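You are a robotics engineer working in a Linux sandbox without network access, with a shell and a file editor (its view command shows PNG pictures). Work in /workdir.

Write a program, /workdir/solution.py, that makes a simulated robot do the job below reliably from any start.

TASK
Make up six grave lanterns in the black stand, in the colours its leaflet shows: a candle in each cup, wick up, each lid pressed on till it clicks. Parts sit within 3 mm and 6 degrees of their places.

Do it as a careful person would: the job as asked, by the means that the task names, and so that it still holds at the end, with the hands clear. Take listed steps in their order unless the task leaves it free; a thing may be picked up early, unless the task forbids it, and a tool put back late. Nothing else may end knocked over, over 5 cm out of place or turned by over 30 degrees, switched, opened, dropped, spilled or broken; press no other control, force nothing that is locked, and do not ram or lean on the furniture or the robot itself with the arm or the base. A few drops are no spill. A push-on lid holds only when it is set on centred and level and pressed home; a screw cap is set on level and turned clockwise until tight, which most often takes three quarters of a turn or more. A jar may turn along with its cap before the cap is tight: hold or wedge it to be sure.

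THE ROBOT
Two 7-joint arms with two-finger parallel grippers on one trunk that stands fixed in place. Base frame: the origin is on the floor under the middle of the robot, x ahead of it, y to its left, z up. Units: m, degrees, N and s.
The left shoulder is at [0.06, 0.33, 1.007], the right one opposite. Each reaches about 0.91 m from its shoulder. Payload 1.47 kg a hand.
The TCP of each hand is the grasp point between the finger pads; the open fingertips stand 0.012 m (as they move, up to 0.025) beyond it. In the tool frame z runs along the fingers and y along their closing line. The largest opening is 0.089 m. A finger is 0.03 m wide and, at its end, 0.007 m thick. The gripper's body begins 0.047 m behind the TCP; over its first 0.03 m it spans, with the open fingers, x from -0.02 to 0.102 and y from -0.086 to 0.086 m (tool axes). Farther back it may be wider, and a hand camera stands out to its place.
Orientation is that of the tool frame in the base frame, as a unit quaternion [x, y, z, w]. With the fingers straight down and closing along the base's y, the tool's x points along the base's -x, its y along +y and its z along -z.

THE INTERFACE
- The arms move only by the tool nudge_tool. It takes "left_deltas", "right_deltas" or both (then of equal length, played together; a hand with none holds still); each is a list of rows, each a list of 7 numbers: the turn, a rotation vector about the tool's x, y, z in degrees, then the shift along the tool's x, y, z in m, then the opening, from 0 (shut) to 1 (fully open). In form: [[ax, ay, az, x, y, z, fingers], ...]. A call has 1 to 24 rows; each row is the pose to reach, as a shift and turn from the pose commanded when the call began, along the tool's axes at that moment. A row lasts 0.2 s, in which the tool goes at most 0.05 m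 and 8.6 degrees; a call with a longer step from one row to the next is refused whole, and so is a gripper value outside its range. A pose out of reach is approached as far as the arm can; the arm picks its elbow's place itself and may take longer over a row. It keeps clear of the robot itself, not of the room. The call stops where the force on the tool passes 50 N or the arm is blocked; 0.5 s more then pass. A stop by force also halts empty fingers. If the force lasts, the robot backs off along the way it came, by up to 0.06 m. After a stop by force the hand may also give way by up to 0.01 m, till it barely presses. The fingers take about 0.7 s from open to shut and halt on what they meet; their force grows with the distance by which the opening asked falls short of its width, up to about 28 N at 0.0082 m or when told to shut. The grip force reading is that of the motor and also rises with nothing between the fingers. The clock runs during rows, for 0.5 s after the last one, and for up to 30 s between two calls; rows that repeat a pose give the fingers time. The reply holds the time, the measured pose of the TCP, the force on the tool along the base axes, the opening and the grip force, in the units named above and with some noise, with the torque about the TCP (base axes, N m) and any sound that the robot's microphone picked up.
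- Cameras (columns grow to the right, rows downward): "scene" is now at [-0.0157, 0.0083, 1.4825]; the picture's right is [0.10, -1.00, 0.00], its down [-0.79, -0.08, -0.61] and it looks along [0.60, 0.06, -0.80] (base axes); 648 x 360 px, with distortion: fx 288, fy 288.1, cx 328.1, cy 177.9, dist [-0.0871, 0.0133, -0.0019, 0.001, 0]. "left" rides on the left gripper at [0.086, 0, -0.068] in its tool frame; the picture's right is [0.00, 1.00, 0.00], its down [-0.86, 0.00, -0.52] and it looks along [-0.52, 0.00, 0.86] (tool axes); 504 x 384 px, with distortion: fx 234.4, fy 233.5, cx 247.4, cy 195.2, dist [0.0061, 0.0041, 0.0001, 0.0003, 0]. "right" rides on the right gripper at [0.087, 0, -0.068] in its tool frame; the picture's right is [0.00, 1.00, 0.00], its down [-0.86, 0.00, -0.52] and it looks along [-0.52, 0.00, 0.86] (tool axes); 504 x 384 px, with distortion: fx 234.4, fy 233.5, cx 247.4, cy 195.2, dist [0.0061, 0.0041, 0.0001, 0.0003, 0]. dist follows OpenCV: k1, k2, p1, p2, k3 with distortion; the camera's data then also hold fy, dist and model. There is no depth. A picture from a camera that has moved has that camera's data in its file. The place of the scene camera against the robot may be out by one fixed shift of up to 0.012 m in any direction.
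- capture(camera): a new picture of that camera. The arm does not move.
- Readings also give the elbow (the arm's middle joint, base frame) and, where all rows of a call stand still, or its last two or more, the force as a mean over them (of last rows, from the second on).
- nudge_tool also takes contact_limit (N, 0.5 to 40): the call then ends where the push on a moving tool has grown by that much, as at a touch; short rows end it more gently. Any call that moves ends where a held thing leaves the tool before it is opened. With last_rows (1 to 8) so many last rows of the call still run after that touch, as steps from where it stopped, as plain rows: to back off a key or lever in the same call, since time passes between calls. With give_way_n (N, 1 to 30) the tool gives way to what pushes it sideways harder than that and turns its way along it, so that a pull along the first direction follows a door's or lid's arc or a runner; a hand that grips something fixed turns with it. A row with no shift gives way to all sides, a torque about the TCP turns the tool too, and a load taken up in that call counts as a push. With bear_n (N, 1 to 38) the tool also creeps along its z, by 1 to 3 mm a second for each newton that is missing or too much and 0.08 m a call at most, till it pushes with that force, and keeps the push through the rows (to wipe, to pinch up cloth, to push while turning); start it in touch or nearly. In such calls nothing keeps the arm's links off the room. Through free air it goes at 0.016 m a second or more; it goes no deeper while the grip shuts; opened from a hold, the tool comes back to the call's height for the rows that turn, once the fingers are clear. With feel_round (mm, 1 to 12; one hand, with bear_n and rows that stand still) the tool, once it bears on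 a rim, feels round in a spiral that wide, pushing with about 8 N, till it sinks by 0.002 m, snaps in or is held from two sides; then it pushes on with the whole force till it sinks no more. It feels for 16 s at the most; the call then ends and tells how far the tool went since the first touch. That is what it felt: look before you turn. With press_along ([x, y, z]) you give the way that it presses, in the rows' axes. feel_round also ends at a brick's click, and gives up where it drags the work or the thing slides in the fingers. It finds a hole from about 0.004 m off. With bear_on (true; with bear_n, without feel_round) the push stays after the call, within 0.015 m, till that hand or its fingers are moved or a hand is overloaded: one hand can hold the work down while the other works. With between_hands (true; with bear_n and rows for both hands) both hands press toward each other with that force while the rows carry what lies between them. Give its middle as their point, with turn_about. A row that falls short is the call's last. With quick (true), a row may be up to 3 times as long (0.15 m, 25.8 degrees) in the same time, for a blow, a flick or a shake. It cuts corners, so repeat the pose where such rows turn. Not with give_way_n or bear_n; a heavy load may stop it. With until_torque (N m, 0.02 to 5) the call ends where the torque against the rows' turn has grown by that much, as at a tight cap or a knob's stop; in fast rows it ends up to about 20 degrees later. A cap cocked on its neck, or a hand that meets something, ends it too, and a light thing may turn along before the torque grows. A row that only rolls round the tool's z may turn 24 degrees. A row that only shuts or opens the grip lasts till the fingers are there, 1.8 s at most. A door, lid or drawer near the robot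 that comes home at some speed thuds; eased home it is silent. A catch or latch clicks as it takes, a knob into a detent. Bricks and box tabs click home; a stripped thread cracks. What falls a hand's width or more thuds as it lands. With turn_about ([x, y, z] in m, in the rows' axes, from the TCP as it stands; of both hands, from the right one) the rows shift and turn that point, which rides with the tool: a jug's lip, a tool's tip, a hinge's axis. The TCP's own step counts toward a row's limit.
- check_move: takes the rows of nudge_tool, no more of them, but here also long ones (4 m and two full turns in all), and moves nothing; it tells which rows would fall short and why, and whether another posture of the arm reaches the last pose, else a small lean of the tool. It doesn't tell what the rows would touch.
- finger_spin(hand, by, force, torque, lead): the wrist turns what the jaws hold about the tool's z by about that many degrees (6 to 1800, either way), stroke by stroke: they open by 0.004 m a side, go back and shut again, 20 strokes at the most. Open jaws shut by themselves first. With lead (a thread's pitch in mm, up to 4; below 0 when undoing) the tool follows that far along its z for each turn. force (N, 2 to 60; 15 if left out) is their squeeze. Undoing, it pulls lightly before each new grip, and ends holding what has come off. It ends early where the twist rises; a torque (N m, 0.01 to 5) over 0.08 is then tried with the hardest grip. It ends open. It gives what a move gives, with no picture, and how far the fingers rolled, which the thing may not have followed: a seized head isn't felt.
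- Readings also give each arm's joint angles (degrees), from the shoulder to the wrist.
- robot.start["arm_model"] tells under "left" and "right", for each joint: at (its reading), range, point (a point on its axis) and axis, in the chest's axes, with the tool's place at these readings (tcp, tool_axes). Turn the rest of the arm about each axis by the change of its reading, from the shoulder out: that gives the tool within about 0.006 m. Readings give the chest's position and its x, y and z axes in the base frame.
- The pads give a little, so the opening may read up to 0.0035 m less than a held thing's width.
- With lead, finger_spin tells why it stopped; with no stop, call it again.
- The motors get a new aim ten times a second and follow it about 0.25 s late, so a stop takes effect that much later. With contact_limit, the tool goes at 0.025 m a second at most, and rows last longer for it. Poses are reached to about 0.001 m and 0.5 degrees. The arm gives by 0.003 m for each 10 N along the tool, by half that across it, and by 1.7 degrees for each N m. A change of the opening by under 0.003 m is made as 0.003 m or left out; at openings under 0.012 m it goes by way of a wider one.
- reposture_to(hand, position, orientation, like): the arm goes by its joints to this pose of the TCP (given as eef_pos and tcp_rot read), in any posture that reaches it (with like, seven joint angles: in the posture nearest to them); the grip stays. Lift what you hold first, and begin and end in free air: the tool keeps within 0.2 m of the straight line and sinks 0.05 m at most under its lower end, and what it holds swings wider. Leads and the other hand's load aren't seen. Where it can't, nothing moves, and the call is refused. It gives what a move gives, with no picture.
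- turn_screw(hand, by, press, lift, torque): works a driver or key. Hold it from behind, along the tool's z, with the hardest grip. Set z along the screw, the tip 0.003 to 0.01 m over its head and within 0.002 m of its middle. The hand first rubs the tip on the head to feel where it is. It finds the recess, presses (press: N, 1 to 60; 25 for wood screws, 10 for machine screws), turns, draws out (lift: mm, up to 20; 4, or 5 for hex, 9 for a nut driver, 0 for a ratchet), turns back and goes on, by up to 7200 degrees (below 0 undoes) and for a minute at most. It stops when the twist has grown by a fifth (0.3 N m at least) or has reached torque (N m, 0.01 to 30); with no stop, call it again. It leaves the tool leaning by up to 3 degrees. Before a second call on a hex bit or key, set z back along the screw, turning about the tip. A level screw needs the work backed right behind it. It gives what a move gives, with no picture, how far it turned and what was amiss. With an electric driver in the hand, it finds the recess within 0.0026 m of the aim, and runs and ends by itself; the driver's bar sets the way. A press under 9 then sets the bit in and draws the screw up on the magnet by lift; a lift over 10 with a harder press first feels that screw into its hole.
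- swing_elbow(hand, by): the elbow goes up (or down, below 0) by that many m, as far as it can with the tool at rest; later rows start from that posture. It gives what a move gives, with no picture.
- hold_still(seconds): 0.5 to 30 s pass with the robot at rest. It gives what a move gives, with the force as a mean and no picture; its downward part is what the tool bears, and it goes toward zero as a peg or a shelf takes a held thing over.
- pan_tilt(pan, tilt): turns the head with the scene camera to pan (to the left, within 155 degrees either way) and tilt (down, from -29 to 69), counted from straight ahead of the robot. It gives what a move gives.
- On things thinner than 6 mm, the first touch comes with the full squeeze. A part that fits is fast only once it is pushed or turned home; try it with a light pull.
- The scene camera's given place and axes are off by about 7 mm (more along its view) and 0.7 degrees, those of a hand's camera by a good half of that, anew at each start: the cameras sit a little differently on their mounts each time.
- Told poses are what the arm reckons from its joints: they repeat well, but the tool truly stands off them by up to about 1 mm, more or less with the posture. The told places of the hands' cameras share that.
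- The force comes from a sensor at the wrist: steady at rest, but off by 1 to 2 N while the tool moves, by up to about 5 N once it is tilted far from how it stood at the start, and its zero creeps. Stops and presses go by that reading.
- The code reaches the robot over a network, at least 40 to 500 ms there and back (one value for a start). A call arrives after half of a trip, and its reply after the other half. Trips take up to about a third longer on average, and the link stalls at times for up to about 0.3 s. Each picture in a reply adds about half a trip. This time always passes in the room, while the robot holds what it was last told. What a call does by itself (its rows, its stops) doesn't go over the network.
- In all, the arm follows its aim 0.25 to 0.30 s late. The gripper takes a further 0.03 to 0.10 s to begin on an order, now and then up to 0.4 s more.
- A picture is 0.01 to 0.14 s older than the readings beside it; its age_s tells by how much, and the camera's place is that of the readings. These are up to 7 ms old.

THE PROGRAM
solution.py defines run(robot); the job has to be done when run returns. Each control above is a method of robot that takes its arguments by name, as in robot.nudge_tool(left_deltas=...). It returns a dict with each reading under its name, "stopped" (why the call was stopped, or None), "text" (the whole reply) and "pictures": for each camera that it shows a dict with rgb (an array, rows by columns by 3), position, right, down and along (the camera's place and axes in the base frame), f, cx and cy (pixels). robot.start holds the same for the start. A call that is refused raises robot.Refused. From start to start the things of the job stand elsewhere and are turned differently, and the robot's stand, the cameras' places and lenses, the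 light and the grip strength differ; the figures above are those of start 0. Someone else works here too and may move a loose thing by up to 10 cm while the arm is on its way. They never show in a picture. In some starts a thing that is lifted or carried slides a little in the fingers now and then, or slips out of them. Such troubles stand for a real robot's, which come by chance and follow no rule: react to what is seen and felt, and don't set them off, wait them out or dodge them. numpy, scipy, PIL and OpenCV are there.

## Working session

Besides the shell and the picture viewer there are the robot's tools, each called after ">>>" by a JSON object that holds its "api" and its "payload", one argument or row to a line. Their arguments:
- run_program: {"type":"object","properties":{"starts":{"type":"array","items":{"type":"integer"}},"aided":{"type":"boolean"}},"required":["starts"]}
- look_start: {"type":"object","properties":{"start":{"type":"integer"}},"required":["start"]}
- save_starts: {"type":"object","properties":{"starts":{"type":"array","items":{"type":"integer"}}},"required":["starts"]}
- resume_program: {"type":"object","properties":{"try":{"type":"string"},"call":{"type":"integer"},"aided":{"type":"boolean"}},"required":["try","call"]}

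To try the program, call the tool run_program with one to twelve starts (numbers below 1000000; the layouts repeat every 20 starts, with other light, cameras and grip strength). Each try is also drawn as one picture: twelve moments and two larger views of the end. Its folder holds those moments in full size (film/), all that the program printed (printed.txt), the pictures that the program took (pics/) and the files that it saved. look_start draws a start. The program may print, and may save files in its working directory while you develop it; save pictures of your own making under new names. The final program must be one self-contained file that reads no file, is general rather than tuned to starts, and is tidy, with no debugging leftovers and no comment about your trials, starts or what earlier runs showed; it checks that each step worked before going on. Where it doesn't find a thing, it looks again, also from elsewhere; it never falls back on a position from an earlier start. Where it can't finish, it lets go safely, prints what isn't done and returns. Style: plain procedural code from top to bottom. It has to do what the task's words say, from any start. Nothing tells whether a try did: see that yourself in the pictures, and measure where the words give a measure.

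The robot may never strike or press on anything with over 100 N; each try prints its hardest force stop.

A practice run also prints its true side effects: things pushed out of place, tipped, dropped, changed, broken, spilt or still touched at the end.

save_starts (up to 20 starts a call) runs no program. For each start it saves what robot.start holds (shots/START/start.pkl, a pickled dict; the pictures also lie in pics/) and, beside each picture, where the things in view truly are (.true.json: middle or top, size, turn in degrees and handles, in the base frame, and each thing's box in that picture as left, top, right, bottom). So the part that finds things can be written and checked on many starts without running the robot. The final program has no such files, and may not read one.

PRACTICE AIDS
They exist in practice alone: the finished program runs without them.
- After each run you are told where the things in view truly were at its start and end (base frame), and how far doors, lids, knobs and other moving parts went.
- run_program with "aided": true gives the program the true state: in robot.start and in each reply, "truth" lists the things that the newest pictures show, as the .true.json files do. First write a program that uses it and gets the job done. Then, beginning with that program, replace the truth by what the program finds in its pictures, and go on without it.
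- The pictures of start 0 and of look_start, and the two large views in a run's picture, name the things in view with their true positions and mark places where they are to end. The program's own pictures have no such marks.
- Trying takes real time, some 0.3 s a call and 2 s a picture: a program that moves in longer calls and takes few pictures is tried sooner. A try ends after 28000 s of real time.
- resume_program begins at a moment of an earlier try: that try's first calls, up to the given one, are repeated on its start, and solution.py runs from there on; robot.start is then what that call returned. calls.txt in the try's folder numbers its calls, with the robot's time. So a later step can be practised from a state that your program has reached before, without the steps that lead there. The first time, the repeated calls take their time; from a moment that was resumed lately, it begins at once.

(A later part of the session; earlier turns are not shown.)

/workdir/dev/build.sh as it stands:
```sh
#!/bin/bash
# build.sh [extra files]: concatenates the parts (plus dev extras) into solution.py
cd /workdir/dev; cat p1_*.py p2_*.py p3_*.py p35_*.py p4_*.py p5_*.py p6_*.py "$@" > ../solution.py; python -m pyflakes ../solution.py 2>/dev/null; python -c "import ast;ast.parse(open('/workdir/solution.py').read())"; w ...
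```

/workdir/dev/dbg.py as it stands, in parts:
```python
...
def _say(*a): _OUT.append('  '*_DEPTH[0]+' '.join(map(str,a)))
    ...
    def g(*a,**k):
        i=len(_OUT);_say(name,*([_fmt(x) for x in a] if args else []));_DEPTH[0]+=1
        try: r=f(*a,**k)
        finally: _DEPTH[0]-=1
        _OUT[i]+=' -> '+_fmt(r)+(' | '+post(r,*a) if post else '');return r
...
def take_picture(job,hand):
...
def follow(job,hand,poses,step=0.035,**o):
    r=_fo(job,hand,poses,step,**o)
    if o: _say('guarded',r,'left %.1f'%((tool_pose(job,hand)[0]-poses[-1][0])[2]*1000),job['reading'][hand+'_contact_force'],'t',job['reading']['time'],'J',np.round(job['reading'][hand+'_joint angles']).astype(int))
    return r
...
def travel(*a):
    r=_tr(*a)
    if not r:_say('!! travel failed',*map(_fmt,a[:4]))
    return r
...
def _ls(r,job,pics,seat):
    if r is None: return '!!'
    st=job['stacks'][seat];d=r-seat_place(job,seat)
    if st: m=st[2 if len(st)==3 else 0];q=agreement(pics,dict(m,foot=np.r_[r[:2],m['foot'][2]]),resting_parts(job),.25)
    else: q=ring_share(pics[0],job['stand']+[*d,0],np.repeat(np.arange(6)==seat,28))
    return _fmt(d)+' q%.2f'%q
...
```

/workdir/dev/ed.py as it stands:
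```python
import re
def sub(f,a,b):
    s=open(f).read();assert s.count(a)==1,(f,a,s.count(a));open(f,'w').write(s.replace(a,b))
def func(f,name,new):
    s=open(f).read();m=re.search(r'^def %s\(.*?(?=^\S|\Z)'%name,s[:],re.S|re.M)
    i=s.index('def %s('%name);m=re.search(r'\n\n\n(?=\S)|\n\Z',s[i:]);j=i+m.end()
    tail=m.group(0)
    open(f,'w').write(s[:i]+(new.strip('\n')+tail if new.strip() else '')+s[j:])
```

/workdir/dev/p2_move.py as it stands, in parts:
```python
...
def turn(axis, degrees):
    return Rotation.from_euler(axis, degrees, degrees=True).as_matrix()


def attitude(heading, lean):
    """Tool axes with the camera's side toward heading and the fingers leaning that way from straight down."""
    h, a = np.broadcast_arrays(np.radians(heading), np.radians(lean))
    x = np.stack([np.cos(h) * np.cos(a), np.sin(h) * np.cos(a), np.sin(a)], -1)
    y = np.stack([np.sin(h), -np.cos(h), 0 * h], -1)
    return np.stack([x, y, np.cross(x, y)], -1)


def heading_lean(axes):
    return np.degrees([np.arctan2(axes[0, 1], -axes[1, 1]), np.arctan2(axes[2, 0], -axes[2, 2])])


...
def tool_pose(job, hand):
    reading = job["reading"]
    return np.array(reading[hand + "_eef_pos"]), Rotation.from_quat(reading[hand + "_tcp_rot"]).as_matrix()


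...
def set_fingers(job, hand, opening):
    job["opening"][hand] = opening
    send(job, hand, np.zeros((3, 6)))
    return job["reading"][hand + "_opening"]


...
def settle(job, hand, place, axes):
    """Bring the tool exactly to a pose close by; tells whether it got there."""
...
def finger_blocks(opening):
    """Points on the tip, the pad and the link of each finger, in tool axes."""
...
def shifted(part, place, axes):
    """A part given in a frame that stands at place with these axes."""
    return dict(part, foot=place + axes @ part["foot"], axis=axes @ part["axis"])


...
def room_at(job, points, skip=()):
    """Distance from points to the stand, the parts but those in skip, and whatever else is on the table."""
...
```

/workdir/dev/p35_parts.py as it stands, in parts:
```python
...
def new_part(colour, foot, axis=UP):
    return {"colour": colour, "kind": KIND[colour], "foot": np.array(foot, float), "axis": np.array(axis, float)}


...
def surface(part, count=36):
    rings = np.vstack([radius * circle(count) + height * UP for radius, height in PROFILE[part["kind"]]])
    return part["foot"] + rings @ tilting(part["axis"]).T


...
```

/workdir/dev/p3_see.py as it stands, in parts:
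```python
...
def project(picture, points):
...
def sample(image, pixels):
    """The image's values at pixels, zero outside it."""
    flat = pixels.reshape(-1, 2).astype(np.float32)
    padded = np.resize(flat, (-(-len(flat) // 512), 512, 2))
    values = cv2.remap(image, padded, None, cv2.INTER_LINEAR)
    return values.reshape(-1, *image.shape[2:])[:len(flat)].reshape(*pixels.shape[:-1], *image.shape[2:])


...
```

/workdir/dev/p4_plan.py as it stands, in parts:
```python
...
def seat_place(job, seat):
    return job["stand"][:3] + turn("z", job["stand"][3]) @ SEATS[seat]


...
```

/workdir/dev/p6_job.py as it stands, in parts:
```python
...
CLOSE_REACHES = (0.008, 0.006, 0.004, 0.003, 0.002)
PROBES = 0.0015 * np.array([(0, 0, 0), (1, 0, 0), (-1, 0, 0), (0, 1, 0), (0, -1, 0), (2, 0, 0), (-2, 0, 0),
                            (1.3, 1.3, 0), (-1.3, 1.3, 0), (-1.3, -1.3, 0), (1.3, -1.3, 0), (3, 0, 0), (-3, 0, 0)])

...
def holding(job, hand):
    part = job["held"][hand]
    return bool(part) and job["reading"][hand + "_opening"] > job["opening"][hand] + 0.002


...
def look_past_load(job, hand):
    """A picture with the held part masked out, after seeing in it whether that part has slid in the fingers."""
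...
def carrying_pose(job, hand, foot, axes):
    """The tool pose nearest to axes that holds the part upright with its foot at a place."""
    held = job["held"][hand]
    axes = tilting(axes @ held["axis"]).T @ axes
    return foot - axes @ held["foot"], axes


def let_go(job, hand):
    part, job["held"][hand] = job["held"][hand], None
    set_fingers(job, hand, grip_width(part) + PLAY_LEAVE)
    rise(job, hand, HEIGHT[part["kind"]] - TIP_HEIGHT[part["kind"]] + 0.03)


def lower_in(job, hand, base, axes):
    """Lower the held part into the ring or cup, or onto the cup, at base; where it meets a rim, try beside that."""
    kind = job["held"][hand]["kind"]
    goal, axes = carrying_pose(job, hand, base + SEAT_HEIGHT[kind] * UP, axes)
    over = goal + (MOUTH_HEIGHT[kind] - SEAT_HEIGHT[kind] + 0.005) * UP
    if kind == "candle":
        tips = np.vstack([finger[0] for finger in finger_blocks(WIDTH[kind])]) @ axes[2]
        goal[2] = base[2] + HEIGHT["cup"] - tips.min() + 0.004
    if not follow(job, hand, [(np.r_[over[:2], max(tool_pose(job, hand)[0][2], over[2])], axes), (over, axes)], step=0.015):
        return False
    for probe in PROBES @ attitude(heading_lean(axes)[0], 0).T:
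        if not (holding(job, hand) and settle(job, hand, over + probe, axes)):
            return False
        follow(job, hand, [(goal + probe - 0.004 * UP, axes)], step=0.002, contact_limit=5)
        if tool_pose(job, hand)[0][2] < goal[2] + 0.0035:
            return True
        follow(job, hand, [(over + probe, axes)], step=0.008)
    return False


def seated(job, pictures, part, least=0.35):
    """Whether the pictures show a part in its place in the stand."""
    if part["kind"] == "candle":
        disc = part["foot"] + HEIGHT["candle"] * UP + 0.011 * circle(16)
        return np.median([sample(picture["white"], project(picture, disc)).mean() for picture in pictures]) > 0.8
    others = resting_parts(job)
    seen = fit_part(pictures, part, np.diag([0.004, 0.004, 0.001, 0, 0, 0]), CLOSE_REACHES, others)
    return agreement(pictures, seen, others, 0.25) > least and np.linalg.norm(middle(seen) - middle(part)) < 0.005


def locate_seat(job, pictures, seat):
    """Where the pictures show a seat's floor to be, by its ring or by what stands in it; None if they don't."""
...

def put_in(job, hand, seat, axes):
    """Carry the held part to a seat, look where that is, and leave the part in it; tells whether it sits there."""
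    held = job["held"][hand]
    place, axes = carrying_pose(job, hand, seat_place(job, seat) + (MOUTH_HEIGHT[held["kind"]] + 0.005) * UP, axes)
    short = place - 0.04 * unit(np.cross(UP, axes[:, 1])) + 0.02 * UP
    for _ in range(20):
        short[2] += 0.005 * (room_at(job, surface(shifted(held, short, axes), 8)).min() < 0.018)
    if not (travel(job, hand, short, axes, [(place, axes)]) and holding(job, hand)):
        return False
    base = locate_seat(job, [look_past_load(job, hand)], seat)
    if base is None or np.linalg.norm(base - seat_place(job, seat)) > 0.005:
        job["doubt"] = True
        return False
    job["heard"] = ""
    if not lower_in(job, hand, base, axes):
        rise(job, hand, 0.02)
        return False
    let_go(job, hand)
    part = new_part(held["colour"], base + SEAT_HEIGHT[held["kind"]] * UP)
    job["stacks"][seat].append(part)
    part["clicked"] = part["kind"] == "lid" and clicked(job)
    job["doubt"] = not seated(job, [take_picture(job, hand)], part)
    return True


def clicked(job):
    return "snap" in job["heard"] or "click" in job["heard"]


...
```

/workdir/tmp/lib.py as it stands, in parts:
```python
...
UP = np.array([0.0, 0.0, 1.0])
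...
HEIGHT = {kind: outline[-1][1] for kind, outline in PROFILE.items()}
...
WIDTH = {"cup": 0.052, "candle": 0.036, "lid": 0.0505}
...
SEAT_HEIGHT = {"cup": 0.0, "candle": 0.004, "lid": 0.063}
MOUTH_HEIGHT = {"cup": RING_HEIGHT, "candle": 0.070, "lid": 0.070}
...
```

```bash
cd /workdir; for s in 31 33; do echo == $s; awk '/OFFSET/{printf "\n%s",$3;f=1} f&&/guarded/{printf " %s/%s",$2,$4} f&&/seated/{printf " | %s %s %s %s",substr($3,1,5),$5,$7,$8;f=0} f&&/^recover/{printf " recover";f=0}' runs/017_start$s/trace.txt; echo; done; for k in "red|blue|yellow" gold; do echo $k; cat runs/017_start3?/trace.txt | grep -E "seated.*\] ($k)@" | grep -v "0.600" | grep -oE "a[0-9.]+ d[0-9.]+" | sort | head -12 | tr '\n' ';';  cat runs/017_start3?/trace.txt | grep -E "seated.*\] ($k)@" | grep -v "0.600" | grep -oE " d[0-9.]+" | sort -r | head -8 | tr '\n' ';'; done; echo; cat runs/017_start3?/trace.txt | grep -E "seated.*white@" | grep -v "\[1.0, 1.0, 1.0\]\|\[1.0\]" | cut -c1-130; grep -v "locate_seat\|seated.*True\|guarded\|choose_move\|lower_in.*True\|bear\|heard\|^ *recover" runs/017_start31/trace.txt | grep -A200 -m1 "pick_up.*white" | grep -v "^pick_up.*True\|^put_in.*True\|^  sight\|^press_lid\|follow_stand.*True\|^inspect" | cut -c1-170 | head -90
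```

```text
== 31

(-2.8,1.0,0.0) False/11.6 False/4.1 | red@( True a0.97 d1.0
(3.5,-2.0,0.0) False/12.6 False/15.3 False/4.2 | yello True a0.91 d1.1
(-4.8,1.4,0.0) False/15.3 False/14.6 False/15.0 False/15.3 False/14.5 False/13.4 False/14.7 False/14.7 False/15.1 False/14.6 False/13.4 False/12.2 False/14.7 recover
(-1.5,1.3,0.0) True/0.3 | white True [1.0] 
(3.0,0.5,0.0) True/0.3 | white True [1.0] 
(-2.7,3.0,0.0) True/0.0 | white True [1.0] 
(1.9,-2.3,0.0) True/0.2 | white True [1.0] 
(0.7,-3.9,0.0) False/10.0 False/9.8 False/9.6 False/3.7 | gold@ True a0.60 d0.8
(5.0,0.2,0.0) False/9.1 False/5.0 | gold@ False a0.45 d8.8
== 33

(0.6,-2.9,0.0) False/3.6 | red@( True a0.98 d1.3
(1.2,-3.8,0.0) False/11.5 False/13.4 False/10.5 False/3.9 | yello True a0.90 d1.0
(-4.5,2.2,0.0) False/15.4 False/14.8 False/15.3 False/15.4 False/14.6 False/14.2 False/15.2 False/15.0 False/15.3 False/14.5 False/12.9 False/12.9 False/15.1 recover
(-0.4,2.0,0.0) True/-0.1 | white True [1.0] 
(2.2,-2.1,0.0) True/0.2 | white True [1.0] 
(4.0,0.6,0.0) True/0.3 | white True [1.0] 
(1.7,2.5,0.0) False/10.4 False/10.2 False/9.9 False/10.0 False/4.0 | gold@ True a0.68 d0.5
(-3.8,-1.3,0.0) False/4.2 | gold@ True a0.66 d2.6
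(4.3,-2.6,0.0) False/9.5 False/9.8 False/9.6 False/9.4 False/9.4 False/9.4 False/6.5 | gold@ True a0.96 d1.2
red|blue|yellow
a0.77 d0.6;a0.78 d0.9;a0.80 d0.7;a0.84 d0.4;a0.84 d0.7;a0.85 d1.2;a0.88 d0.9;a0.88 d0.9;a0.89 d1.3;a0.90 d1.0;a0.90 d1.1;a0.91 d0.6; d1.4; d1.4; d1.4; d1.3; d1.3; d1.2; d1.2; d1.2;gold
a0.45 d8.8;a0.55 d6.2;a0.56 d0.6;a0.60 d0.8;a0.66 d2.6;a0.68 d0.5;a0.68 d1.1;a0.68 d1.3;a0.69 d0.8;a0.70 d0.9;a0.70 d1.1;a0.70 d1.9; d8.8; d6.2; d2.6; d1.9; d1.8; d1.5; d1.5; d1.5;
  seated  pics[107, 108, 109] white@(694.2,-5.2,782.0) -> True | [0.68, 1.0, 1.0]
  seated  pics[107, 108, 109] white@(605.1,64.5,758.0) -> True | [0.77, 1.0, 1.0]
  seated  pics[107, 108, 109] white@(614.8,-14.9,758.0) -> True | [0.9, 1.0, 1.0]
  seated  pics[107, 108, 109] white@(624.5,-94.3,758.0) -> True | [0.79, 1.0, 1.0]
  seated  pics[118, 119, 120] white@(684.8,73.9,782.0) -> True | [0.82, 0.94, 1.0]
  seated  pics[118, 119, 120] white@(694.4,-5.5,782.0) -> True | [0.89, 0.97, 1.0]
  seated  pics[118, 119, 120] white@(703.9,-84.9,782.0) -> True | [0.91, 0.97, 1.0]
  seated  pics[118, 119, 120] white@(605.4,64.4,758.0) -> True | [0.91, 1.0, 1.0]
  seated  pics[118, 119, 120] white@(614.9,-15.1,758.0) -> True | [0.98, 1.0, 1.0]
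  seated  pics[118, 119, 120] white@(624.5,-94.5,758.0) -> True | [0.91, 1.0, 1.0]
  seated  pics[136, 137, 138] white@(685.2,74.4,782.0) -> False | [1.0, 0.44, 0.25] !!
  seated  pics[136, 137, 138] white@(685.2,74.4,782.0) 0.600 -> False | [1.0, 0.44, 0.25]
  seated  pics[136, 137, 138] white@(694.6,-5.0,782.0) -> True | [1.0, 1.0, 0.44]
  seated  pics[136, 137, 138] white@(704.1,-84.5,782.0) -> True | [1.0, 1.0, 0.65]
  seated  pics[187, 188, 189] white@(685.2,74.6,782.0) 0.600 -> True | [1.0, 1.0, 0.84]
  seated  pics[74, 75, 76] white@(661.8,183.7,789.2) -> True | [0.7, 1.0, 1.0]
  seated  pics[115, 116, 117] white@(662.5,183.6,789.2) -> True | [0.8, 1.0, 1.0]
  !! OFFSET (-1.5,1.3,0.0)
  !! OFFSET (3.0,0.5,0.0)
  review  pics[63, 64, 65] -> None | missing [] min 0.92 []
put_in  right 1 h67/l15 -> False | !!
  !! STOP t 842.3 stopped in row 11 (right hand): the held thing left the tool; the commanded pose is now the measured one
  !! travel failed  right (678.0,-43.8,946.8) h67/l15
  look_around  right (600.7,83.8,950.6) -> None
    review  pics[68, 69, 70] -> None | missing [] min 0.92 [white@(557.4,136.1,748.2)^[-0.9   0.43  0.05] s1.00]
make_handy  white@(557.4,136.1,748.2)^[-0.9   0.43  0.05] s1.00 -> None
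  choose_grip  white@(557.4,136.1,748.2)^[-0.9   0.43  0.05] s1.00 -> [1.029 right h-25/l45]
  pick_up  right white@(557.4,136.1,748.2)^[-0.9   0.43  0.05] s1.00 h-25/l45 -> True | 
    sight -> white@(556.6,136.7,747.9)^[-0.9   0.43  0.05] s1.00 | (-0.8,0.7,-0.3) m1.00/1.00 pic71
    top_mark pic71 white@(556.6,136.7,747.9)^[-0.9   0.43  0.05] s1.00 -> 5.749
    sight -> white@(556.5,136.4,747.6)^[-0.9   0.43  0.05] s1.00 | (-0.0,-0.3,-0.3) m0.92/1.00 pic72
    set_down  right -> True | 
  !! OFFSET (-2.7,3.0,0.0)
!! SHIFT
  review  pics[78, 79, 80] -> None | missing [] min 0.89 [white@(508.5,-42.8,754.7)^[-0.98  0.11 -0.15] s0.89]
make_handy  white@(508.5,-42.8,754.7)^[-0.98  0.11 -0.15] s0.89 -> None
  choose_grip  white@(508.5,-42.8,754.7)^[-0.98  0.11 -0.15] s0.89 -> [3.670 right h-6/l50]
  pick_up  right white@(508.5,-42.8,754.7)^[-0.98  0.11 -0.15] s0.89 h-6/l50 -> False | !!
    sight -> None | (0.0,0.0,0.0) m0.08/1.00 pic81 !!
    look_around  right (453.2,-36.9,761.6) -> None
      review  pics[82, 83, 84] -> None | missing [] min 0.92 []
pick_up  left white@(479.5,325.2,731.6) s0.97 h-1/l0 -> False | !!
  !! STOP t 1054.5 stopped in row 5 (left hand): the held thing left the tool; the commanded pose is now the measured one
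  look_around  left (479.3,325.0,872.1) -> None
    review  pics[87, 88, 89] -> None | missing [] min 0.92 [white@(474.4,242.7,750.1)^[ 0.07  1.   -0.01] s1.00]
make_handy  white@(474.4,242.7,750.1)^[ 0.07  1.   -0.01] s1.00 -> None
  choose_grip  white@(474.4,242.7,750.1)^[ 0.07  1.   -0.01] s1.00 -> [1.057 left h86/l-25]
  pick_up  left white@(474.4,242.7,750.1)^[ 0.07  1.   -0.01] s1.00 h86/l-25 -> False | !!
    sight -> white@(474.9,241.4,749.8)^[ 0.05  1.   -0.01] s1.00 | (0.4,-1.3,-0.3) m0.94/1.00 pic90
    top_mark pic90 white@(474.9,241.4,749.8)^[ 0.05  1.   -0.01] s1.00 -> 0.171
make_handy  white@(478.0,305.4,749.2)^[-0.05 -1.    0.01] s1.00 -> None
  choose_grip  white@(478.0,305.4,749.2)^[-0.05 -1.    0.01] s1.00 -> [0.687 left h-93/l-25]
  pick_up  left white@(478.0,305.4,749.2)^[-0.05 -1.    0.01] s1.00 h-93/l-25 -> True | 
    sight -> white@(479.0,308.4,749.1)^[-0.06 -1.    0.02] s1.00 | (1.0,3.0,-0.1) m0.95/1.00 pic91
    top_mark pic91 white@(479.0,308.4,749.1)^[-0.06 -1.    0.02] s1.00 -> 3.822
    sight -> white@(479.3,309.7,750.0)^[-0.07 -1.   -0.01] s1.00 | (0.3,1.3,0.9) m0.96/0.96 pic92
    set_down  left -> True | 
pick_up  left white@(490.5,-40.7,732.4) s0.95 h-41/l0 -> False | !!
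  top_mark pic94 white@(490.9,-40.5,732.2) s0.95 -> 4.401
  !! STOP t 1149.5 stopped in row 5 (left hand): the held thing left the tool; the commanded pose is now the measured one
  look_around  left (490.5,-39.9,874.0) -> None
    review  pics[96, 97, 98] -> None | missing [] min 0.92 [white@(454.8,-117.6,750.5)^[ 0.43  0.9  -0.03] s0.99]
make_handy  white@(454.8,-117.6,750.5)^[ 0.43  0.9  -0.03] s0.99 -> None
  choose_grip  white@(454.8,-117.6,750.5)^[ 0.43  0.9  -0.03] s0.99 -> [0.365 right h65/l-25]
  pick_up  right white@(454.8,-117.6,750.5)^[ 0.43  0.9  -0.03] s0.99 h65/l-25 -> False | !!
    sight -> white@(453.9,-119.7,749.2)^[0.42 0.91 0.01] s0.99 | (-0.8,-2.1,-1.3) m0.95/1.00 pic99
    top_mark pic99 white@(453.9,-119.7,749.2)^[0.42 0.91 0.01] s0.99 -> -0.013
make_handy  white@(481.1,-61.7,749.9)^[-0.42 -0.91 -0.01] s0.99 -> None
  choose_grip  white@(481.1,-61.7,749.9)^[-0.42 -0.91 -0.01] s0.99 -> [0.457 left h-115/l-25]
  pick_up  left white@(481.1,-61.7,749.9)^[-0.42 -0.91 -0.01] s0.99 h-115/l-25 -> True | 
    sight -> white@(482.6,-58.3,749.1)^[-0.43 -0.9   0.02] s0.99 | (1.5,3.4,-0.7) m0.89/1.00 pic100
    top_mark pic100 white@(482.6,-58.3,749.1)^[-0.43 -0.9   0.02] s0.99 -> 3.537
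    sight -> white@(482.9,-58.2,750.0)^[-0.42 -0.91  0.  ] s0.99 | (0.3,0.1,0.8) m0.95/0.94 pic101
    set_down  left -> True | 
  top_mark pic103 white@(601.4,194.6,731.9) s0.99 -> 5.559
  !! slid pic 105 (-1.5,-0.4,1.8) 0.7 deg
  review  pics[107, 108, 109] -> None | missing [] min 0.92 []
  top_mark pic110 white@(510.8,166.1,731.9) s1.00 -> 5.181
  !! slid pic 116 (-1.5,-0.3,1.4) 0.8 deg
  !! OFFSET (1.9,-2.3,0.0)
  review  pics[118, 119, 120] -> None | missing [] min 0.92 []
  !! OFFSET (0.7,-3.9,0.0)
  review  pics[129, 130, 131] -> None | missing [] min 0.92 []
  !! OFFSET (5.0,0.2,0.0)
  seated  pics[135] gold@(624.9,-94.4,817.0) -> False | a0.45 d8.8 !!
!! SHIFT
  seated  pics[136, 137, 138] white@(685.2,74.4,782.0) -> False | [1.0, 0.44, 0.25] !!
  seated  pics[136, 137, 138] white@(685.2,74.4,782.0) 0.600 -> False | [1.0, 0.44, 0.25]
  seated  pics[136, 137, 138] gold@(624.6,-93.9,817.0) -> False | a0.55 d6.2 !!
  seated  pics[136, 137, 138] gold@(624.6,-93.9,817.0) 0.600 -> False | a0.55 d6.2
  review  pics[136, 137, 138] -> None | missing ['white', 'gold'] min 0.92 []
  find_stray  pics[136, 137, 138] gold -> gold@(644.6,-75.0,772.9)^[-0.56  0.68  0.48] s0.75
  find_stray  pics[136, 137, 138] white -> white@(786.1,84.5,787.8)^[-0.15 -0.01  0.99] s0.48
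fly_over  0.000 -> pics[139, 140, 141, 142, 143, 144, 145, 146, 147, 148, 149, 150]
review  pics[139, 140, 141, 142, 143, 144, 145, 146, 147, 148, 149, 150] -> None | missing ['white', 'gold'] min 0.92 []
fly_over  -0.070 -> pics[151, 152, 153, 154, 155, 156, 157, 158, 159, 160, 161, 162]
review  pics[151, 152, 153, 154, 155, 156, 157, 158, 159, 160, 161, 162] -> None | missing ['white', 'gold'] min 0.92 []
fly_over  0.090 -> pics[163, 164, 165, 166, 167, 168, 169, 170, 171, 172, 173, 174]
review  pics[163, 164, 165, 166, 167, 168, 169, 170, 171, 172, 173, 174] -> None | missing ['white', 'gold'] min 0.92 []
  seated  pics[187, 188, 189] gold@(685.2,74.6,841.0) 0.600 -> False | a0.00 d0.0
  review  pics[187, 188, 189] -> None | missing ['gold'] min 1.00 []
  find_stray  pics[187, 188, 189] gold -> gold@(645.7,-53.9,760.9)^[-0.53 -0.81  0.26] s0.74
make_handy  gold@(645.7,-53.9,760.9)^[-0.53 -0.81  0.26] s0.74 -> None
  choose_grip  gold@(645.7,-53.9,760.9)^[-0.53 -0.81  0.26] s0.74 -> [102.538 right h57/l55]
make_handy  gold@(645.7,-53.9,760.9)^[-0.53 -0.81  0.26] s0.74 -> None
  choose_grip  gold@(645.7,-53.9,760.9)^[-0.53 -0.81  0.26] s0.74 -> [102.538 right h57/l55]
make_handy  gold@(645.7,-53.9,760.9)^[-0.53 -0.81  0.26] s0.74 -> None
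```

```bash
cd /workdir/dev; python - <<'E'
from ed import *
sub('p6_job.py','''PROBES = 0.0015 * np.array([(0, 0, 0), (1, 0, 0), (-1, 0, 0), (0, 1, 0), (0, -1, 0), (2, 0, 0), (-2, 0, 0),
                            (1.3, 1.3, 0), (-1.3, 1.3, 0), (-1.3, -1.3, 0), (1.3, -1.3, 0), (3, 0, 0), (-3, 0, 0)])''',
'''PROBES = 0.0018 * np.array([(0, 0, 0), (0, 0, 0), (1, 0, 0), (-1, 0, 0), (0, 1, 0), (0, -1, 0), (2, 0, 0), (-2, 0, 0)])''')
func('p6_job.py','lower_in','''
def lower_in(job, hand, base, axes):
    """Lower the held part into the ring or cup, or onto the cup, at base; tells whether it went all the way."""
    kind = job["held"][hand]["kind"]
    goal, axes = carrying_pose(job, hand, base + SEAT_HEIGHT[kind] * UP, axes)
    over = goal + (MOUTH_HEIGHT[kind] - SEAT_HEIGHT[kind] + 0.005) * UP
    above = np.r_[over[:2], max(tool_pose(job, hand)[0][2], over[2])]
    if kind == "candle":
        tips = np.vstack([finger[0] for finger in finger_blocks(WIDTH[kind])]) @ axes[2]
        goal[2] = base[2] + HEIGHT["cup"] - tips.min() + 0.004
    if follow(job, hand, [(above, axes), (over, axes)], step=0.015) and settle(job, hand, over, axes):
        follow(job, hand, [(goal - 0.004 * UP, axes)], step=0.002, contact_limit=5)
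        if tool_pose(job, hand)[0][2] < goal[2] + 0.003:
            return True
    follow(job, hand, [(above, axes)], step=0.01)
    return False
''')
func('p6_job.py','put_in','''
def put_in(job, hand, seat, axes):
    """Carry the held part to a seat and leave it there; where it meets a rim, look again and try beside that."""
    colour, kind = job["held"][hand]["colour"], job["held"][hand]["kind"]
    place, axes = carrying_pose(job, hand, seat_place(job, seat) + (MOUTH_HEIGHT[kind] + 0.005) * UP, axes)
    level = attitude(heading_lean(axes)[0], 0)
    short = place - 0.04 * level[:, 0] + 0.02 * UP
    for _ in range(20):
        short[2] += 0.005 * (room_at(job, surface(shifted(job["held"][hand], short, axes), 8)).min() < 0.018)
    for probe in PROBES:
        if not (holding(job, hand) and travel(job, hand, short, axes, [(place, axes)]) and holding(job, hand)):
            return False
        base = locate_seat(job, [look_past_load(job, hand)], seat)
        if base is None or np.linalg.norm(base - seat_place(job, seat)) > 0.005:
            job["doubt"] = True
            return False
        job["heard"] = ""
        if holding(job, hand) and lower_in(job, hand, base + level @ probe, axes):
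            let_go(job, hand)
            part = dict(new_part(colour, base + SEAT_HEIGHT[kind] * UP), clicked=kind == "lid" and clicked(job))
            job["stacks"][seat].append(part)
            job["doubt"] = not seated(job, [take_picture(job, hand)], part)
            return True
    return False
''')
sub('p6_job.py','least=0.35):','least=0.3):')
sub('p6_job.py','''        return np.median([sample(picture["white"], project(picture, disc)).mean() for picture in pictures]) > 0.8''',
'''        return np.mean([sample(picture["white"], project(picture, disc)) for picture in pictures]) > least''')
sub('dbg.py',"if r is None: return '!!'","if r is None: return '!!' if len(pics)==1 else ''")
E
cat > x2.py <<'E'
# opens the fingers just after some lifts
_drops={'cup':[1,3,5,7],'candle':[1,3,5],'lid':[1,4]};_count={}
_pu=pick_up
def pick_up(job,hand,part,axes):
    r=_pu(job,hand,part,axes)
    if r and _tb.extract_stack()[-2].name=='assemble':
        k=part['kind'];_count[k]=_count.get(k,0)+1
        if _count[k] in _drops[k]:
            _say('!! TESTDROP',k);o=job['opening'][hand];p,a=tool_pose(job,hand);g=np.random.default_rng(len(_LOG))
            follow(job,hand,[(p,a@turn('y',g.choice([-1,1])*g.uniform(5,30))@turn('x',g.uniform(-15,15)))]);set_fingers(job,hand,o+.02);job['opening'][hand]=o;follow(job,hand,[(p,a)]);return False
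    return r
E
./build.sh dbg.py x2.py
```

```text
1608 ../solution.py
```

>>> {"api": "run_program", "payload": {
  "starts": [35,37,38],
  "aided": true
}}

```text
start 35: the program ran to its end; ended at 1936 s after 1277 calls; force stops 0; side effects: lantern lid2 on the floor; picture: runs/018_start35/film.png
truly, at the start (base frame, m): lantern stand middle [0.626, 0.084, 0.765], turned -85.0 degrees; red lantern cup middle [0.461, 0.499, 0.771], turned 52.0 degrees; wax candle middle [0.85, 0.361, 0.772], turned -152.0 degrees; blue lantern cup middle [0.529, 0.35, 0.771], turned 72.0 degrees; wax candle middle [0.614, 0.349, 0.772], turned -69.0 degrees; red lantern cup middle [0.477, 0.227, 0.771], turned -75.0 degrees; wax candle middle [0.743, -0.197, 0.772], turned 82.0 degrees; yellow lantern cup middle [0.603, 0.43, 0.771], turned -70.0 degrees; wax candle middle [0.664, -0.233, 0.772], turned 158.0 degrees; red lantern cup middle [0.645, 0.271, 0.771], turned -86.0 degrees; wax candle middle [0.413, 0.01, 0.772], turned 13.0 degrees; yellow lantern cup middle [0.762, 0.38, 0.771], turned 12.0 degrees; wax candle middle [0.525, -0.09, 0.772], turned 138.0 degrees; lantern lid middle [0.477, 0.089, 0.75], turned -40.0 degrees; lantern lid middle [0.387, -0.185, 0.75], turned -179.0 degrees; lantern lid middle [0.411, -0.062, 0.75], turned 175.0 degrees
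truly, at the end (base frame, m): lantern stand middle [0.626, 0.084, 0.765], turned -85.0 degrees; red lantern cup middle [0.586, 0.08, 0.793], turned -86.0 degrees; wax candle middle [0.673, 0.006, 0.822], turned 165.0 degrees; blue lantern cup middle [0.666, 0.087, 0.817], turned 75.0 degrees; red lantern cup middle [0.673, 0.007, 0.817], turned 26.0 degrees; yellow lantern cup middle [0.579, 0.16, 0.793], turned -100.0 degrees; red lantern cup middle [0.659, 0.167, 0.817], turned 137.0 degrees; yellow lantern cup middle [0.593, 0.001, 0.793], turned -7.0 degrees; lantern lid middle [0.579, 0.16, 0.834], turned 21.0 degrees; lantern lid middle [0.666, 0.087, 0.858], turned 166.0 degrees; lantern lid middle [0.624, 0.069, 0.01], turned -65.0 degrees; lantern lid middle [0.659, 0.167, 0.858], turned 124.0 degrees; lantern lid middle [0.593, 0.001, 0.834], turned 3.0 degrees; lantern lid middle [0.586, 0.08, 0.834], turned 139.0 degrees; press spindle middle [0.574, 0.534, 0.785], turned -94.0 degrees; pressing block middle [0.487, 0.58, 0.767], turned -94.0 degrees
Not done: lantern 3 of the upper tier lacks its lid.
!! TESTDROP cup
pick_up  right red@(490.9,185.8,758.7)^[-0.77  0.63  0.08] s0.82 h141/l-20 -> False | !!
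sight -> None | (0.0,0.0,0.0) m0.07/1.00 pic26 !!
pick_up  right red@(454.9,184.1,735.5) s0.99 h82/l20 -> False | !!
!! TESTDROP cup
!! slid pic 48 (0.3,0.1,6.7) 2.8 deg
!! unreachable left [(459.5,218.2,786.8) h-67/l50] [-94.  35.  88. 150. -24.  18. 133.]
!! TESTDROP cup
!! slid pic 63 (-3.0,0.1,2.6) 0.4 deg
!! TESTDROP cup
!! TESTDROP candle
pick_up  left white@(516.1,371.3,755.8)^[ 0.98 -0.17 -0.06] s0.93 h-10/l-30 -> False | !!
!! slid pic 111 (-2.8,-0.2,2.8) 1.0 deg
!! slid pic 114 (-2.3,-0.1,2.5) 1.1 deg
!! TESTDROP candle
!! TESTDROP candle
!! TESTDROP lid
!! TESTDROP lid
!! slid pic 208 (0.9,-0.2,-2.2) 0.1 deg
cpu 78 pics 221

start 37: the program ran to its end; ended at 1925 s after 1256 calls; force stops 0; side effects: lantern cup2 on the floor; lantern cup3 on the floor; picture: runs/018_start37/film.png
truly, at the start (base frame, m): lantern stand middle [0.65, 0.013, 0.778], turned -88.0 degrees; red lantern cup middle [0.447, 0.188, 0.784], turned -83.0 degrees; wax candle middle [0.541, 0.302, 0.785], turned 62.0 degrees; blue lantern cup middle [0.676, 0.388, 0.784], turned 76.0 degrees; wax candle middle [0.674, 0.291, 0.785], turned -113.0 degrees; red lantern cup middle [0.548, 0.206, 0.784], turned -77.0 degrees; wax candle middle [0.72, -0.145, 0.785], turned 21.0 degrees; yellow lantern cup middle [0.449, 0.327, 0.784], turned 87.0 degrees; wax candle middle [0.484, -0.253, 0.785], turned 86.0 degrees; red lantern cup middle [0.822, 0.322, 0.784], turned 32.0 degrees; wax candle middle [0.468, 0.073, 0.785], turned -18.0 degrees; yellow lantern cup middle [0.552, 0.386, 0.784], turned -50.0 degrees; wax candle middle [0.461, -0.101, 0.785], turned 90.0 degrees; lantern lid middle [0.467, -0.18, 0.763], turned 91.0 degrees; lantern lid middle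 [0.48, -0.027, 0.763], turned -83.0 degrees; lantern lid middle [0.54, -0.182, 0.763], turned -8.0 degrees
truly, at the end (base frame, m): lantern stand middle [0.65, 0.013, 0.778], turned -88.0 degrees; red lantern cup middle [0.693, -0.064, 0.83], turned 111.0 degrees; wax candle middle [0.618, 0.294, 0.767], turned 81.0 degrees; blue lantern cup middle [0.69, 0.015, 0.83], turned 139.0 degrees; wax candle middle [0.72, -0.145, 0.785], turned 21.0 degrees; red lantern cup middle [0.686, 0.094, 0.83], turned -97.0 degrees; yellow lantern cup middle [0.607, 0.092, 0.806], turned -92.0 degrees; lantern lid middle [0.686, 0.094, 0.871], turned 54.0 degrees; lantern lid middle [0.607, 0.092, 0.847], turned -64.0 degrees; lantern lid middle [0.69, 0.015, 0.871], turned 3.0 degrees; lantern lid middle [0.865, -0.231, 0.763], turned 0.0 degrees; lantern lid middle [0.653, -0.172, 0.763], turned -94.0 degrees; lantern lid middle [0.693, -0.064, 0.871], turned 70.0 degrees; press spindle middle [0.532, 0.466, 0.797], turned -86.0 degrees; pressing plate middle [0.444, 0.604, 0.771], turned -86.0 degrees; star nut middle [0.532, 0.626, 0.758], turned -86.0 degrees
Not done: lantern 2 of the lower tier lacks its red cup, candle, lid; lantern 3 of the lower tier lacks its yellow cup, candle, lid.
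0.08] s0.98 h-13/l5 -> False | !!
pick_up  left white@(568.2,295.9,763.3)^[ 0.97 -0.22  0.09] s0.98 h-13/l5 -> False | !!
!! STOP t 1379.7 stopped in row 5 (left hand): the held thing left the tool; the commanded pose is now the mea
pick_up  left white@(581.3,299.9,768.9)^[ 0.99 -0.15 -0.07] s1.00 h-9/l5 -> False | !!
pick_up  left white@(645.0,289.6,765.7)^[-0.99  0.16  0.03] s1.00 h-9/l5 -> False | !!
pick_up  left white@(579.1,300.1,767.8)^[ 0.99 -0.15 -0.03] s1.00 h-9/l5 -> False | !!
pick_up  left white@(645.3,289.8,766.4)^[-0.99  0.15  0.01] s1.00 h-9/l5 -> False | !!
pick_up  left white@(580.1,299.7,766.8)^[ 0.99 -0.15 -0.01] s1.00 h-9/l5 -> False | !!
pick_up  left white@(645.4,289.7,766.8)^[-0.99  0.15 -0.01] s1.00 h-9/l5 -> False | !!
pick_up  left white@(578.0,300.1,766.4)^[ 0.99 -0.15  0.01] s1.00 h-9/l5 -> False | !!
pick_up  left white@(645.2,289.7,767.1)^[-0.99  0.15 -0.01] s1.00 h-9/l5 -> False | !!
!! TESTDROP lid
!! TESTDROP lid
!! slid pic 213 (-0.1,0.3,-2.8) 0.4 deg
cpu 94 pics 222

start 38: the program ran to its end; ended at 2049 s after 1257 calls; force stops 0; side effects: lantern lid0 on the floor; picture: runs/018_start38/film.png
truly, at the start (base frame, m): lantern stand middle [0.66, 0.074, 0.775], turned -87.0 degrees; red lantern cup middle [0.48, 0.313, 0.781], turned -26.0 degrees; wax candle middle [0.736, 0.38, 0.782], turned -131.0 degrees; blue lantern cup middle [0.584, 0.257, 0.781], turned -118.0 degrees; wax candle middle [0.661, 0.273, 0.782], turned 170.0 degrees; red lantern cup middle [0.489, 0.231, 0.781], turned 176.0 degrees; wax candle middle [0.901, -0.175, 0.782], turned -24.0 degrees; yellow lantern cup middle [0.615, 0.434, 0.781], turned -77.0 degrees; wax candle middle [0.769, -0.205, 0.782], turned 27.0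 degrees; red lantern cup middle [0.515, 0.412, 0.781], turned -164.0 degrees; wax candle middle [0.537, 0.011, 0.782], turned -177.0 degrees; yellow lantern cup middle [0.64, 0.344, 0.781], turned -101.0 degrees; wax candle middle [0.479, 0.103, 0.782], turned 95.0 degrees; lantern lid middle [0.473, -0.086, 0.76], turned -128.0 degrees; lantern lid middle [0.433, -0.205, 0.76], turned -148.0 degrees; lantern lid middle [0.581, -0.117, 0.76], turned -75.0 degrees
truly, at the end (base frame, m): lantern stand middle [0.66, 0.074, 0.775], turned -87.0 degrees; red lantern cup middle [0.619, 0.072, 0.803], turned -68.0 degrees; blue lantern cup middle [0.701, 0.076, 0.827], turned 136.0 degrees; red lantern cup middle [0.704, -0.003, 0.827], turned 24.0 degrees; yellow lantern cup middle [0.617, 0.152, 0.803], turned -66.0 degrees; red lantern cup middle [0.696, 0.155, 0.827], turned 71.0 degrees; wax candle middle [0.517, -0.051, 0.764], turned 160.0 degrees; yellow lantern cup middle [0.624, -0.007, 0.803], turned -91.0 degrees; lantern lid middle [0.427, -0.494, 0.02], turned 82.0 degrees; lantern lid middle [0.696, 0.155, 0.869], turned -29.0 degrees; lantern lid middle [0.617, 0.152, 0.845], turned -93.0 degrees; lantern lid middle [0.619, 0.072, 0.845], turned -140.0 degrees; lantern lid middle [0.704, -0.003, 0.869], turned -15.0 degrees; lantern lid middle [0.624, -0.007, 0.845], turned -41.0 degrees; press spindle middle [0.552, 0.513, 0.795], turned -88.0 degrees; pressing block middle [0.461, 0.55, 0.777], turned -88.0 degrees
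Not done: lantern 2 of the upper tier lacks its candle, lid.
OP candle
!! slid pic 83 (-2.1,0.2,0.5) 0.2 deg
pick_up  left white@(466.2,231.4,764.6)^[ 0.68 -0.73  0.  ] s0.98 h-47/l-15 -> False | !!
!! TESTDROP candle
!! slid pic 99 (-0.9,0.8,1.9) 0.1 deg
!! TESTDROP candle
pick_up  right white@(507.1,-77.8,765.4)^[ 0.34  0.94 -0.01] s1.00 h70/l-15 -> False | !!
pick_up  left white@(529.7,-18.4,765.1)^[-0.35 -0.94 -0.  ] s1.00 h-131/l-20 -> False | !!
pick_up  right white@(507.8,-79.0,763.0)^[0.31 0.95 0.06] s1.00 h72/l-15 -> False | !!
pick_up  left white@(529.3,-18.1,766.1)^[-0.34 -0.94 -0.03] s1.00 h-130/l-20 -> False | !!
pick_up  right white@(507.7,-79.0,762.5)^[0.31 0.95 0.08] s1.00 h72/l-15 -> False | !!
pick_up  left white@(529.3,-17.9,766.3)^[-0.34 -0.94 -0.04] s1.00 h-130/l-20 -> False | !!
pick_up  right white@(508.0,-78.6,762.8)^[0.31 0.95 0.07] s1.00 h72/l-15 -> False | !!
pick_up  left white@(529.4,-18.1,766.1)^[-0.34 -0.94 -0.04] s1.00 h-130/l-20 -> False | !!
!! TESTDROP lid
!! TESTDROP lid
!! slid pic 191 (2.4,-0.1,-1.3) 0.5 deg
cpu 71 pics 208
```

```bash
cd /workdir; for s in 35 37 38; do echo == $s; grep -E "TESTDROP|^make_handy|choose_grip|top_mark|hand_over|STOP|set_down|sight -> None|^review|find_stray" runs/018_start$s/trace.txt | sed -E 's/@\([^)]*\)//; s/ s[01]\.[0-9]+//; s/ -> None$//; s/pics\[[^]]*\]//; s/choose_grip.*->/g/; s/top_mark (pic[0-9]+).*->/t \1/; s/^ +//; s/make_handy  /MH /; s/set_down  (left|right) -> True \| /SD/; s/min [01].*//' | tr '\n' ';' | sed 's/!! TESTDROP/\n&/g' | cut -c1-900; echo; done
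```

```text
== 35
review   -> None | missing [] ;review   -> None | missing [] ;
!! TESTDROP cup;MH red^[0.41 0.91 0.1 ];g [8.295 left h-24/l5];SD;MH red^[-0.77  0.63  0.08];g [0.618 right h141/l-20];sight -> None | (0.0,0.0,0.0) m0.07/1.00 pic26 !!;MH red^[-0.84  0.55  0.04];g [0.834 right h147/l-20];SD;t pic33 3.131;t pic34 3.892;
!! TESTDROP cup;MH red^[0.7  0.71 0.04];g [7.001 left h36/l40];SD;MH red^[-0.5   0.86  0.  ];g [2.890 left h120/l-30];SD;t pic49 3.172;t pic53 4.724;
!! TESTDROP cup;MH blue^[-0.96  0.25  0.1 ];g [4.001 left h-14/l0];SD;MH blue^[-1.   -0.07  0.  ];g [1.028 right h4/l50];SD;t pic64 4.064;t pic68 3.758;
!! TESTDROP cup;find_stray   yellow -> yellow^[-0.44  0.1   0.89];review   -> None | missing [] ;t pic88 3.754;
!! TESTDROP candle;MH white^[ 0.98 -0.17 -0.06];g [0.382 left h-10/l-30];t pic105 0.366;MH white^[-0.98  0.17  0.05];g [4.000 left h-10/l0];t pic106 0.128;SD;MH white^[-1.   0.1  0. ];g [1.906 right h-6/l50];t pic109 5.884;SD;t pic116 4.723;
!! TESTDROP candle;t pic121 5.168;
!! TESTDROP candle;t pic130 6.399;
!! TESTDROP lid;find_stray   gold -> gold^[0.44 0.89 0.13];review   -> None | missing ['gold'] ;review   -> None | missing ['gold'] ;review   -> None | missing ['gold'] ;
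!! TESTDROP lid;find_stray   gold -> gold^[0.4  0.9  0.16];find_stray   gold -> gold^[ 0.89 -0.23  0.4 ];

== 37
review   -> None | missing [] ;review   -> None | missing [] ;
!! TESTDROP cup;MH red^[0.54 0.84 0.05];g [6.948 left h-33/l-5];SD;MH red^[-0.86  0.51  0.05];g [5.338 left h-31/l15];SD;MH red^[-0.77 -0.64 -0.  ];g [2.962 left h-140/l-20];MH red^[-0.75 -0.66  0.06];g [2.367 left h-139/l-20];SD;t pic33 2.538;
!! TESTDROP cup;MH blue^[0.95 0.3  0.04];g [12.984 left h-62/l40];g [5.865 left h-60/l30];SD;MH blue^[0.95 0.3  0.04];g [4.116 left h18/l15];SD;MH blue^[-0.3   0.95  0.  ];g [2.386 left h108/l-20];SD;t pic51 5.241;
!! TESTDROP cup;MH red^[-0.97 -0.15  0.19];g [12.623 left h-81/l5];g [0.029 right h90/l-5];t pic60 2.099;SD;MH red^[-0.97 -0.15  0.19];g [0.664 right h9/l40];!! STOP t 635.1 stopped in row 5 (right hand): the held thing left the tool; the commanded pose is now the measured one;find_stray   red -> red^[-0.28 -0.17  0.95];review   -> None | missing ['red'] ;review   -> None | missing ['red'] ;review   -> None | missing ['red'] ;t pic107 3.984;
!! TESTDROP cup;find_stray   red -> red^[0.99 0.14 0.05];find_stray   yellow -> yellow^[-0.34 -0.35  0.87];
!! TESTDROP candle;find_stray   red -> red^[-0.27  0.13  0.96];find_stray   yellow -> yellow^[-0.16  0.77  0.62];MH white^[-0.7   0.72  0.03];g [1.056 right h134/l-25];t pic131 3.058;SD;
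!! TESTDROP candle;find_stray   red -> red^[-0.2   0.34  0.92];find_stray   yellow -> yellow^[-0.18 -0.44  0.88];MH white^[-0.44  0.9  -0.07];g [2.043 right h116/l-25];t pic146 0.139;MH white^[ 0.45 -0.89  0.05];g [0.388 right h-63/l-20];t pic147 3.539;SD;t pic150 4.992;
!! TESTDROP candle;find_stray   red -> red^[-0.08  0.37  0.92];find_stray   yellow -> yellow^[-0.3  -0.27  0.91];MH white^[-0.97  0.23 -0.08];g [4.010 left h-13/l5];t pic162 3.345;MH white^[ 0.97 -0.22  0.09];g [4.162 left h-13/l5];t pic163 5.589;!! STOP t 1379.7 stopped in row 5 (left hand): the held thing left the tool; the commanded pose is now the measured one;find_stray   red -> red^[0.28 0.62 0.74];find_stray   yellow -> yellow^[-0.33 -0.03  0.94];MH white^[ 0.99 -0.15 -0.07];g [4.295 left h-9/l5];t pic171 0.041;MH white^[-0.99  0.16  0.03];g [4.010 left h-9/l5];t pic172 2.225;MH white^[ 0.99 -0.15 -0.03];g [4.272 left h-9/l5];t pic173 0.035;MH white^[-0.99  0.15  0.01];g [4.010 left h-9/l5];t pic174 1.303;MH white^[ 0.99 -0.15 -0.01];g [4.277 left h-9/l5];t pic175 0.035;MH white^[-0.99  0.15 -0.01];g [4.010 left h-9/l5];t pic176 1.133;MH white^[ 0.99 -0.15  0.01];g [4.256 left h-9
!! TESTDROP lid;find_stray   red -> red^[-0.49 -0.15  0.86];find_stray   yellow -> yellow^[-0.25  0.02  0.97];
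!! TESTDROP lid;find_stray   red -> red^[-0.43  0.03  0.9 ];find_stray   yellow -> yellow^[-0.1  -0.48  0.87];find_stray   red -> red^[0.16 0.3  0.94];find_stray   yellow -> yellow^[-0.22 -0.34  0.91];

== 38
review   -> None | missing [] ;review   -> None | missing [] ;
!! TESTDROP cup;
!! TESTDROP cup;t pic32 3.364;t pic36 3.021;
!! TESTDROP cup;MH red^[-0.17 -0.98  0.11];g [8.873 left h-10/l5];SD;MH red^[-0.99 -0.08  0.08];g [0.838 right h5/l45];MH red^[-1.   -0.02  0.07];g [0.998 right h1/l45];SD;t pic48 3.290;t pic49 3.436;t pic53 3.695;
!! TESTDROP cup;MH red^[-0.83 -0.55  0.06];g [2.135 left h33/l40];SD;t pic69 3.156;
!! TESTDROP candle;MH white^[0.45 0.89 0.04];g [7.986 right h53/l55];t pic78 2.726;SD;MH white^[ 0.94 -0.34 -0.  ];g [4.342 right h-20/l15];t pic81 5.362;SD;MH white^[ 0.68 -0.73  0.  ];g [2.014 left h-47/l-15];t pic84 1.650;MH white^[ 0.79 -0.61 -0.01];g [3.833 left h-48/l-15];t pic85 1.871;SD;t pic92 5.111;
!! TESTDROP candle;MH white^[-0.81  0.59  0.02];g [2.884 left h-36/l40];t pic97 5.918;SD;t pic100 4.878;
!! TESTDROP candle;MH white^[ 0.34  0.94 -0.01];g [3.010 right h70/l-15];t pic109 0.106;MH white^[-0.35 -0.94 -0.  ];g [9.625 left h-131/l-20];t pic110 0.504;MH white^[0.31 0.95 0.06];g [1.753 right h72/l-15];t pic111 0.041;MH white^[-0.34 -0.94 -0.03];g [10.042 left h-130/l-20];t pic112 0.293;MH white^[0.31 0.95 0.08];g [1.553 right h72/l-15];t pic113 0.077;MH white^[-0.34 -0.94 -0.04];g [9.907 left h-130/l-20];t pic114 0.749;MH white^[0.31 0.95 0.07];g [1.711 right h72/l-15];t pic115 0.080;MH white^[-0.34 -0.94 -0.04];g [9.960 left h-130/l-20];t pic116 0.867;
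!! TESTDROP lid;find_stray   gold -> gold^[-0.    0.97  0.23];review   -> None | missing ['gold'] ;review   -> None | missing ['gold'] ;review   -> None | missing ['gold'] ;
!! TESTDROP lid;find_stray   gold -> gold^[-0.02  0.98  0.19];MH gold^[ 0.  0. -1.];g [1.651 right h20/l10];hand_over  right;SD;find_stray   gold -> gold^[0.   0.98 0.2 ];
```

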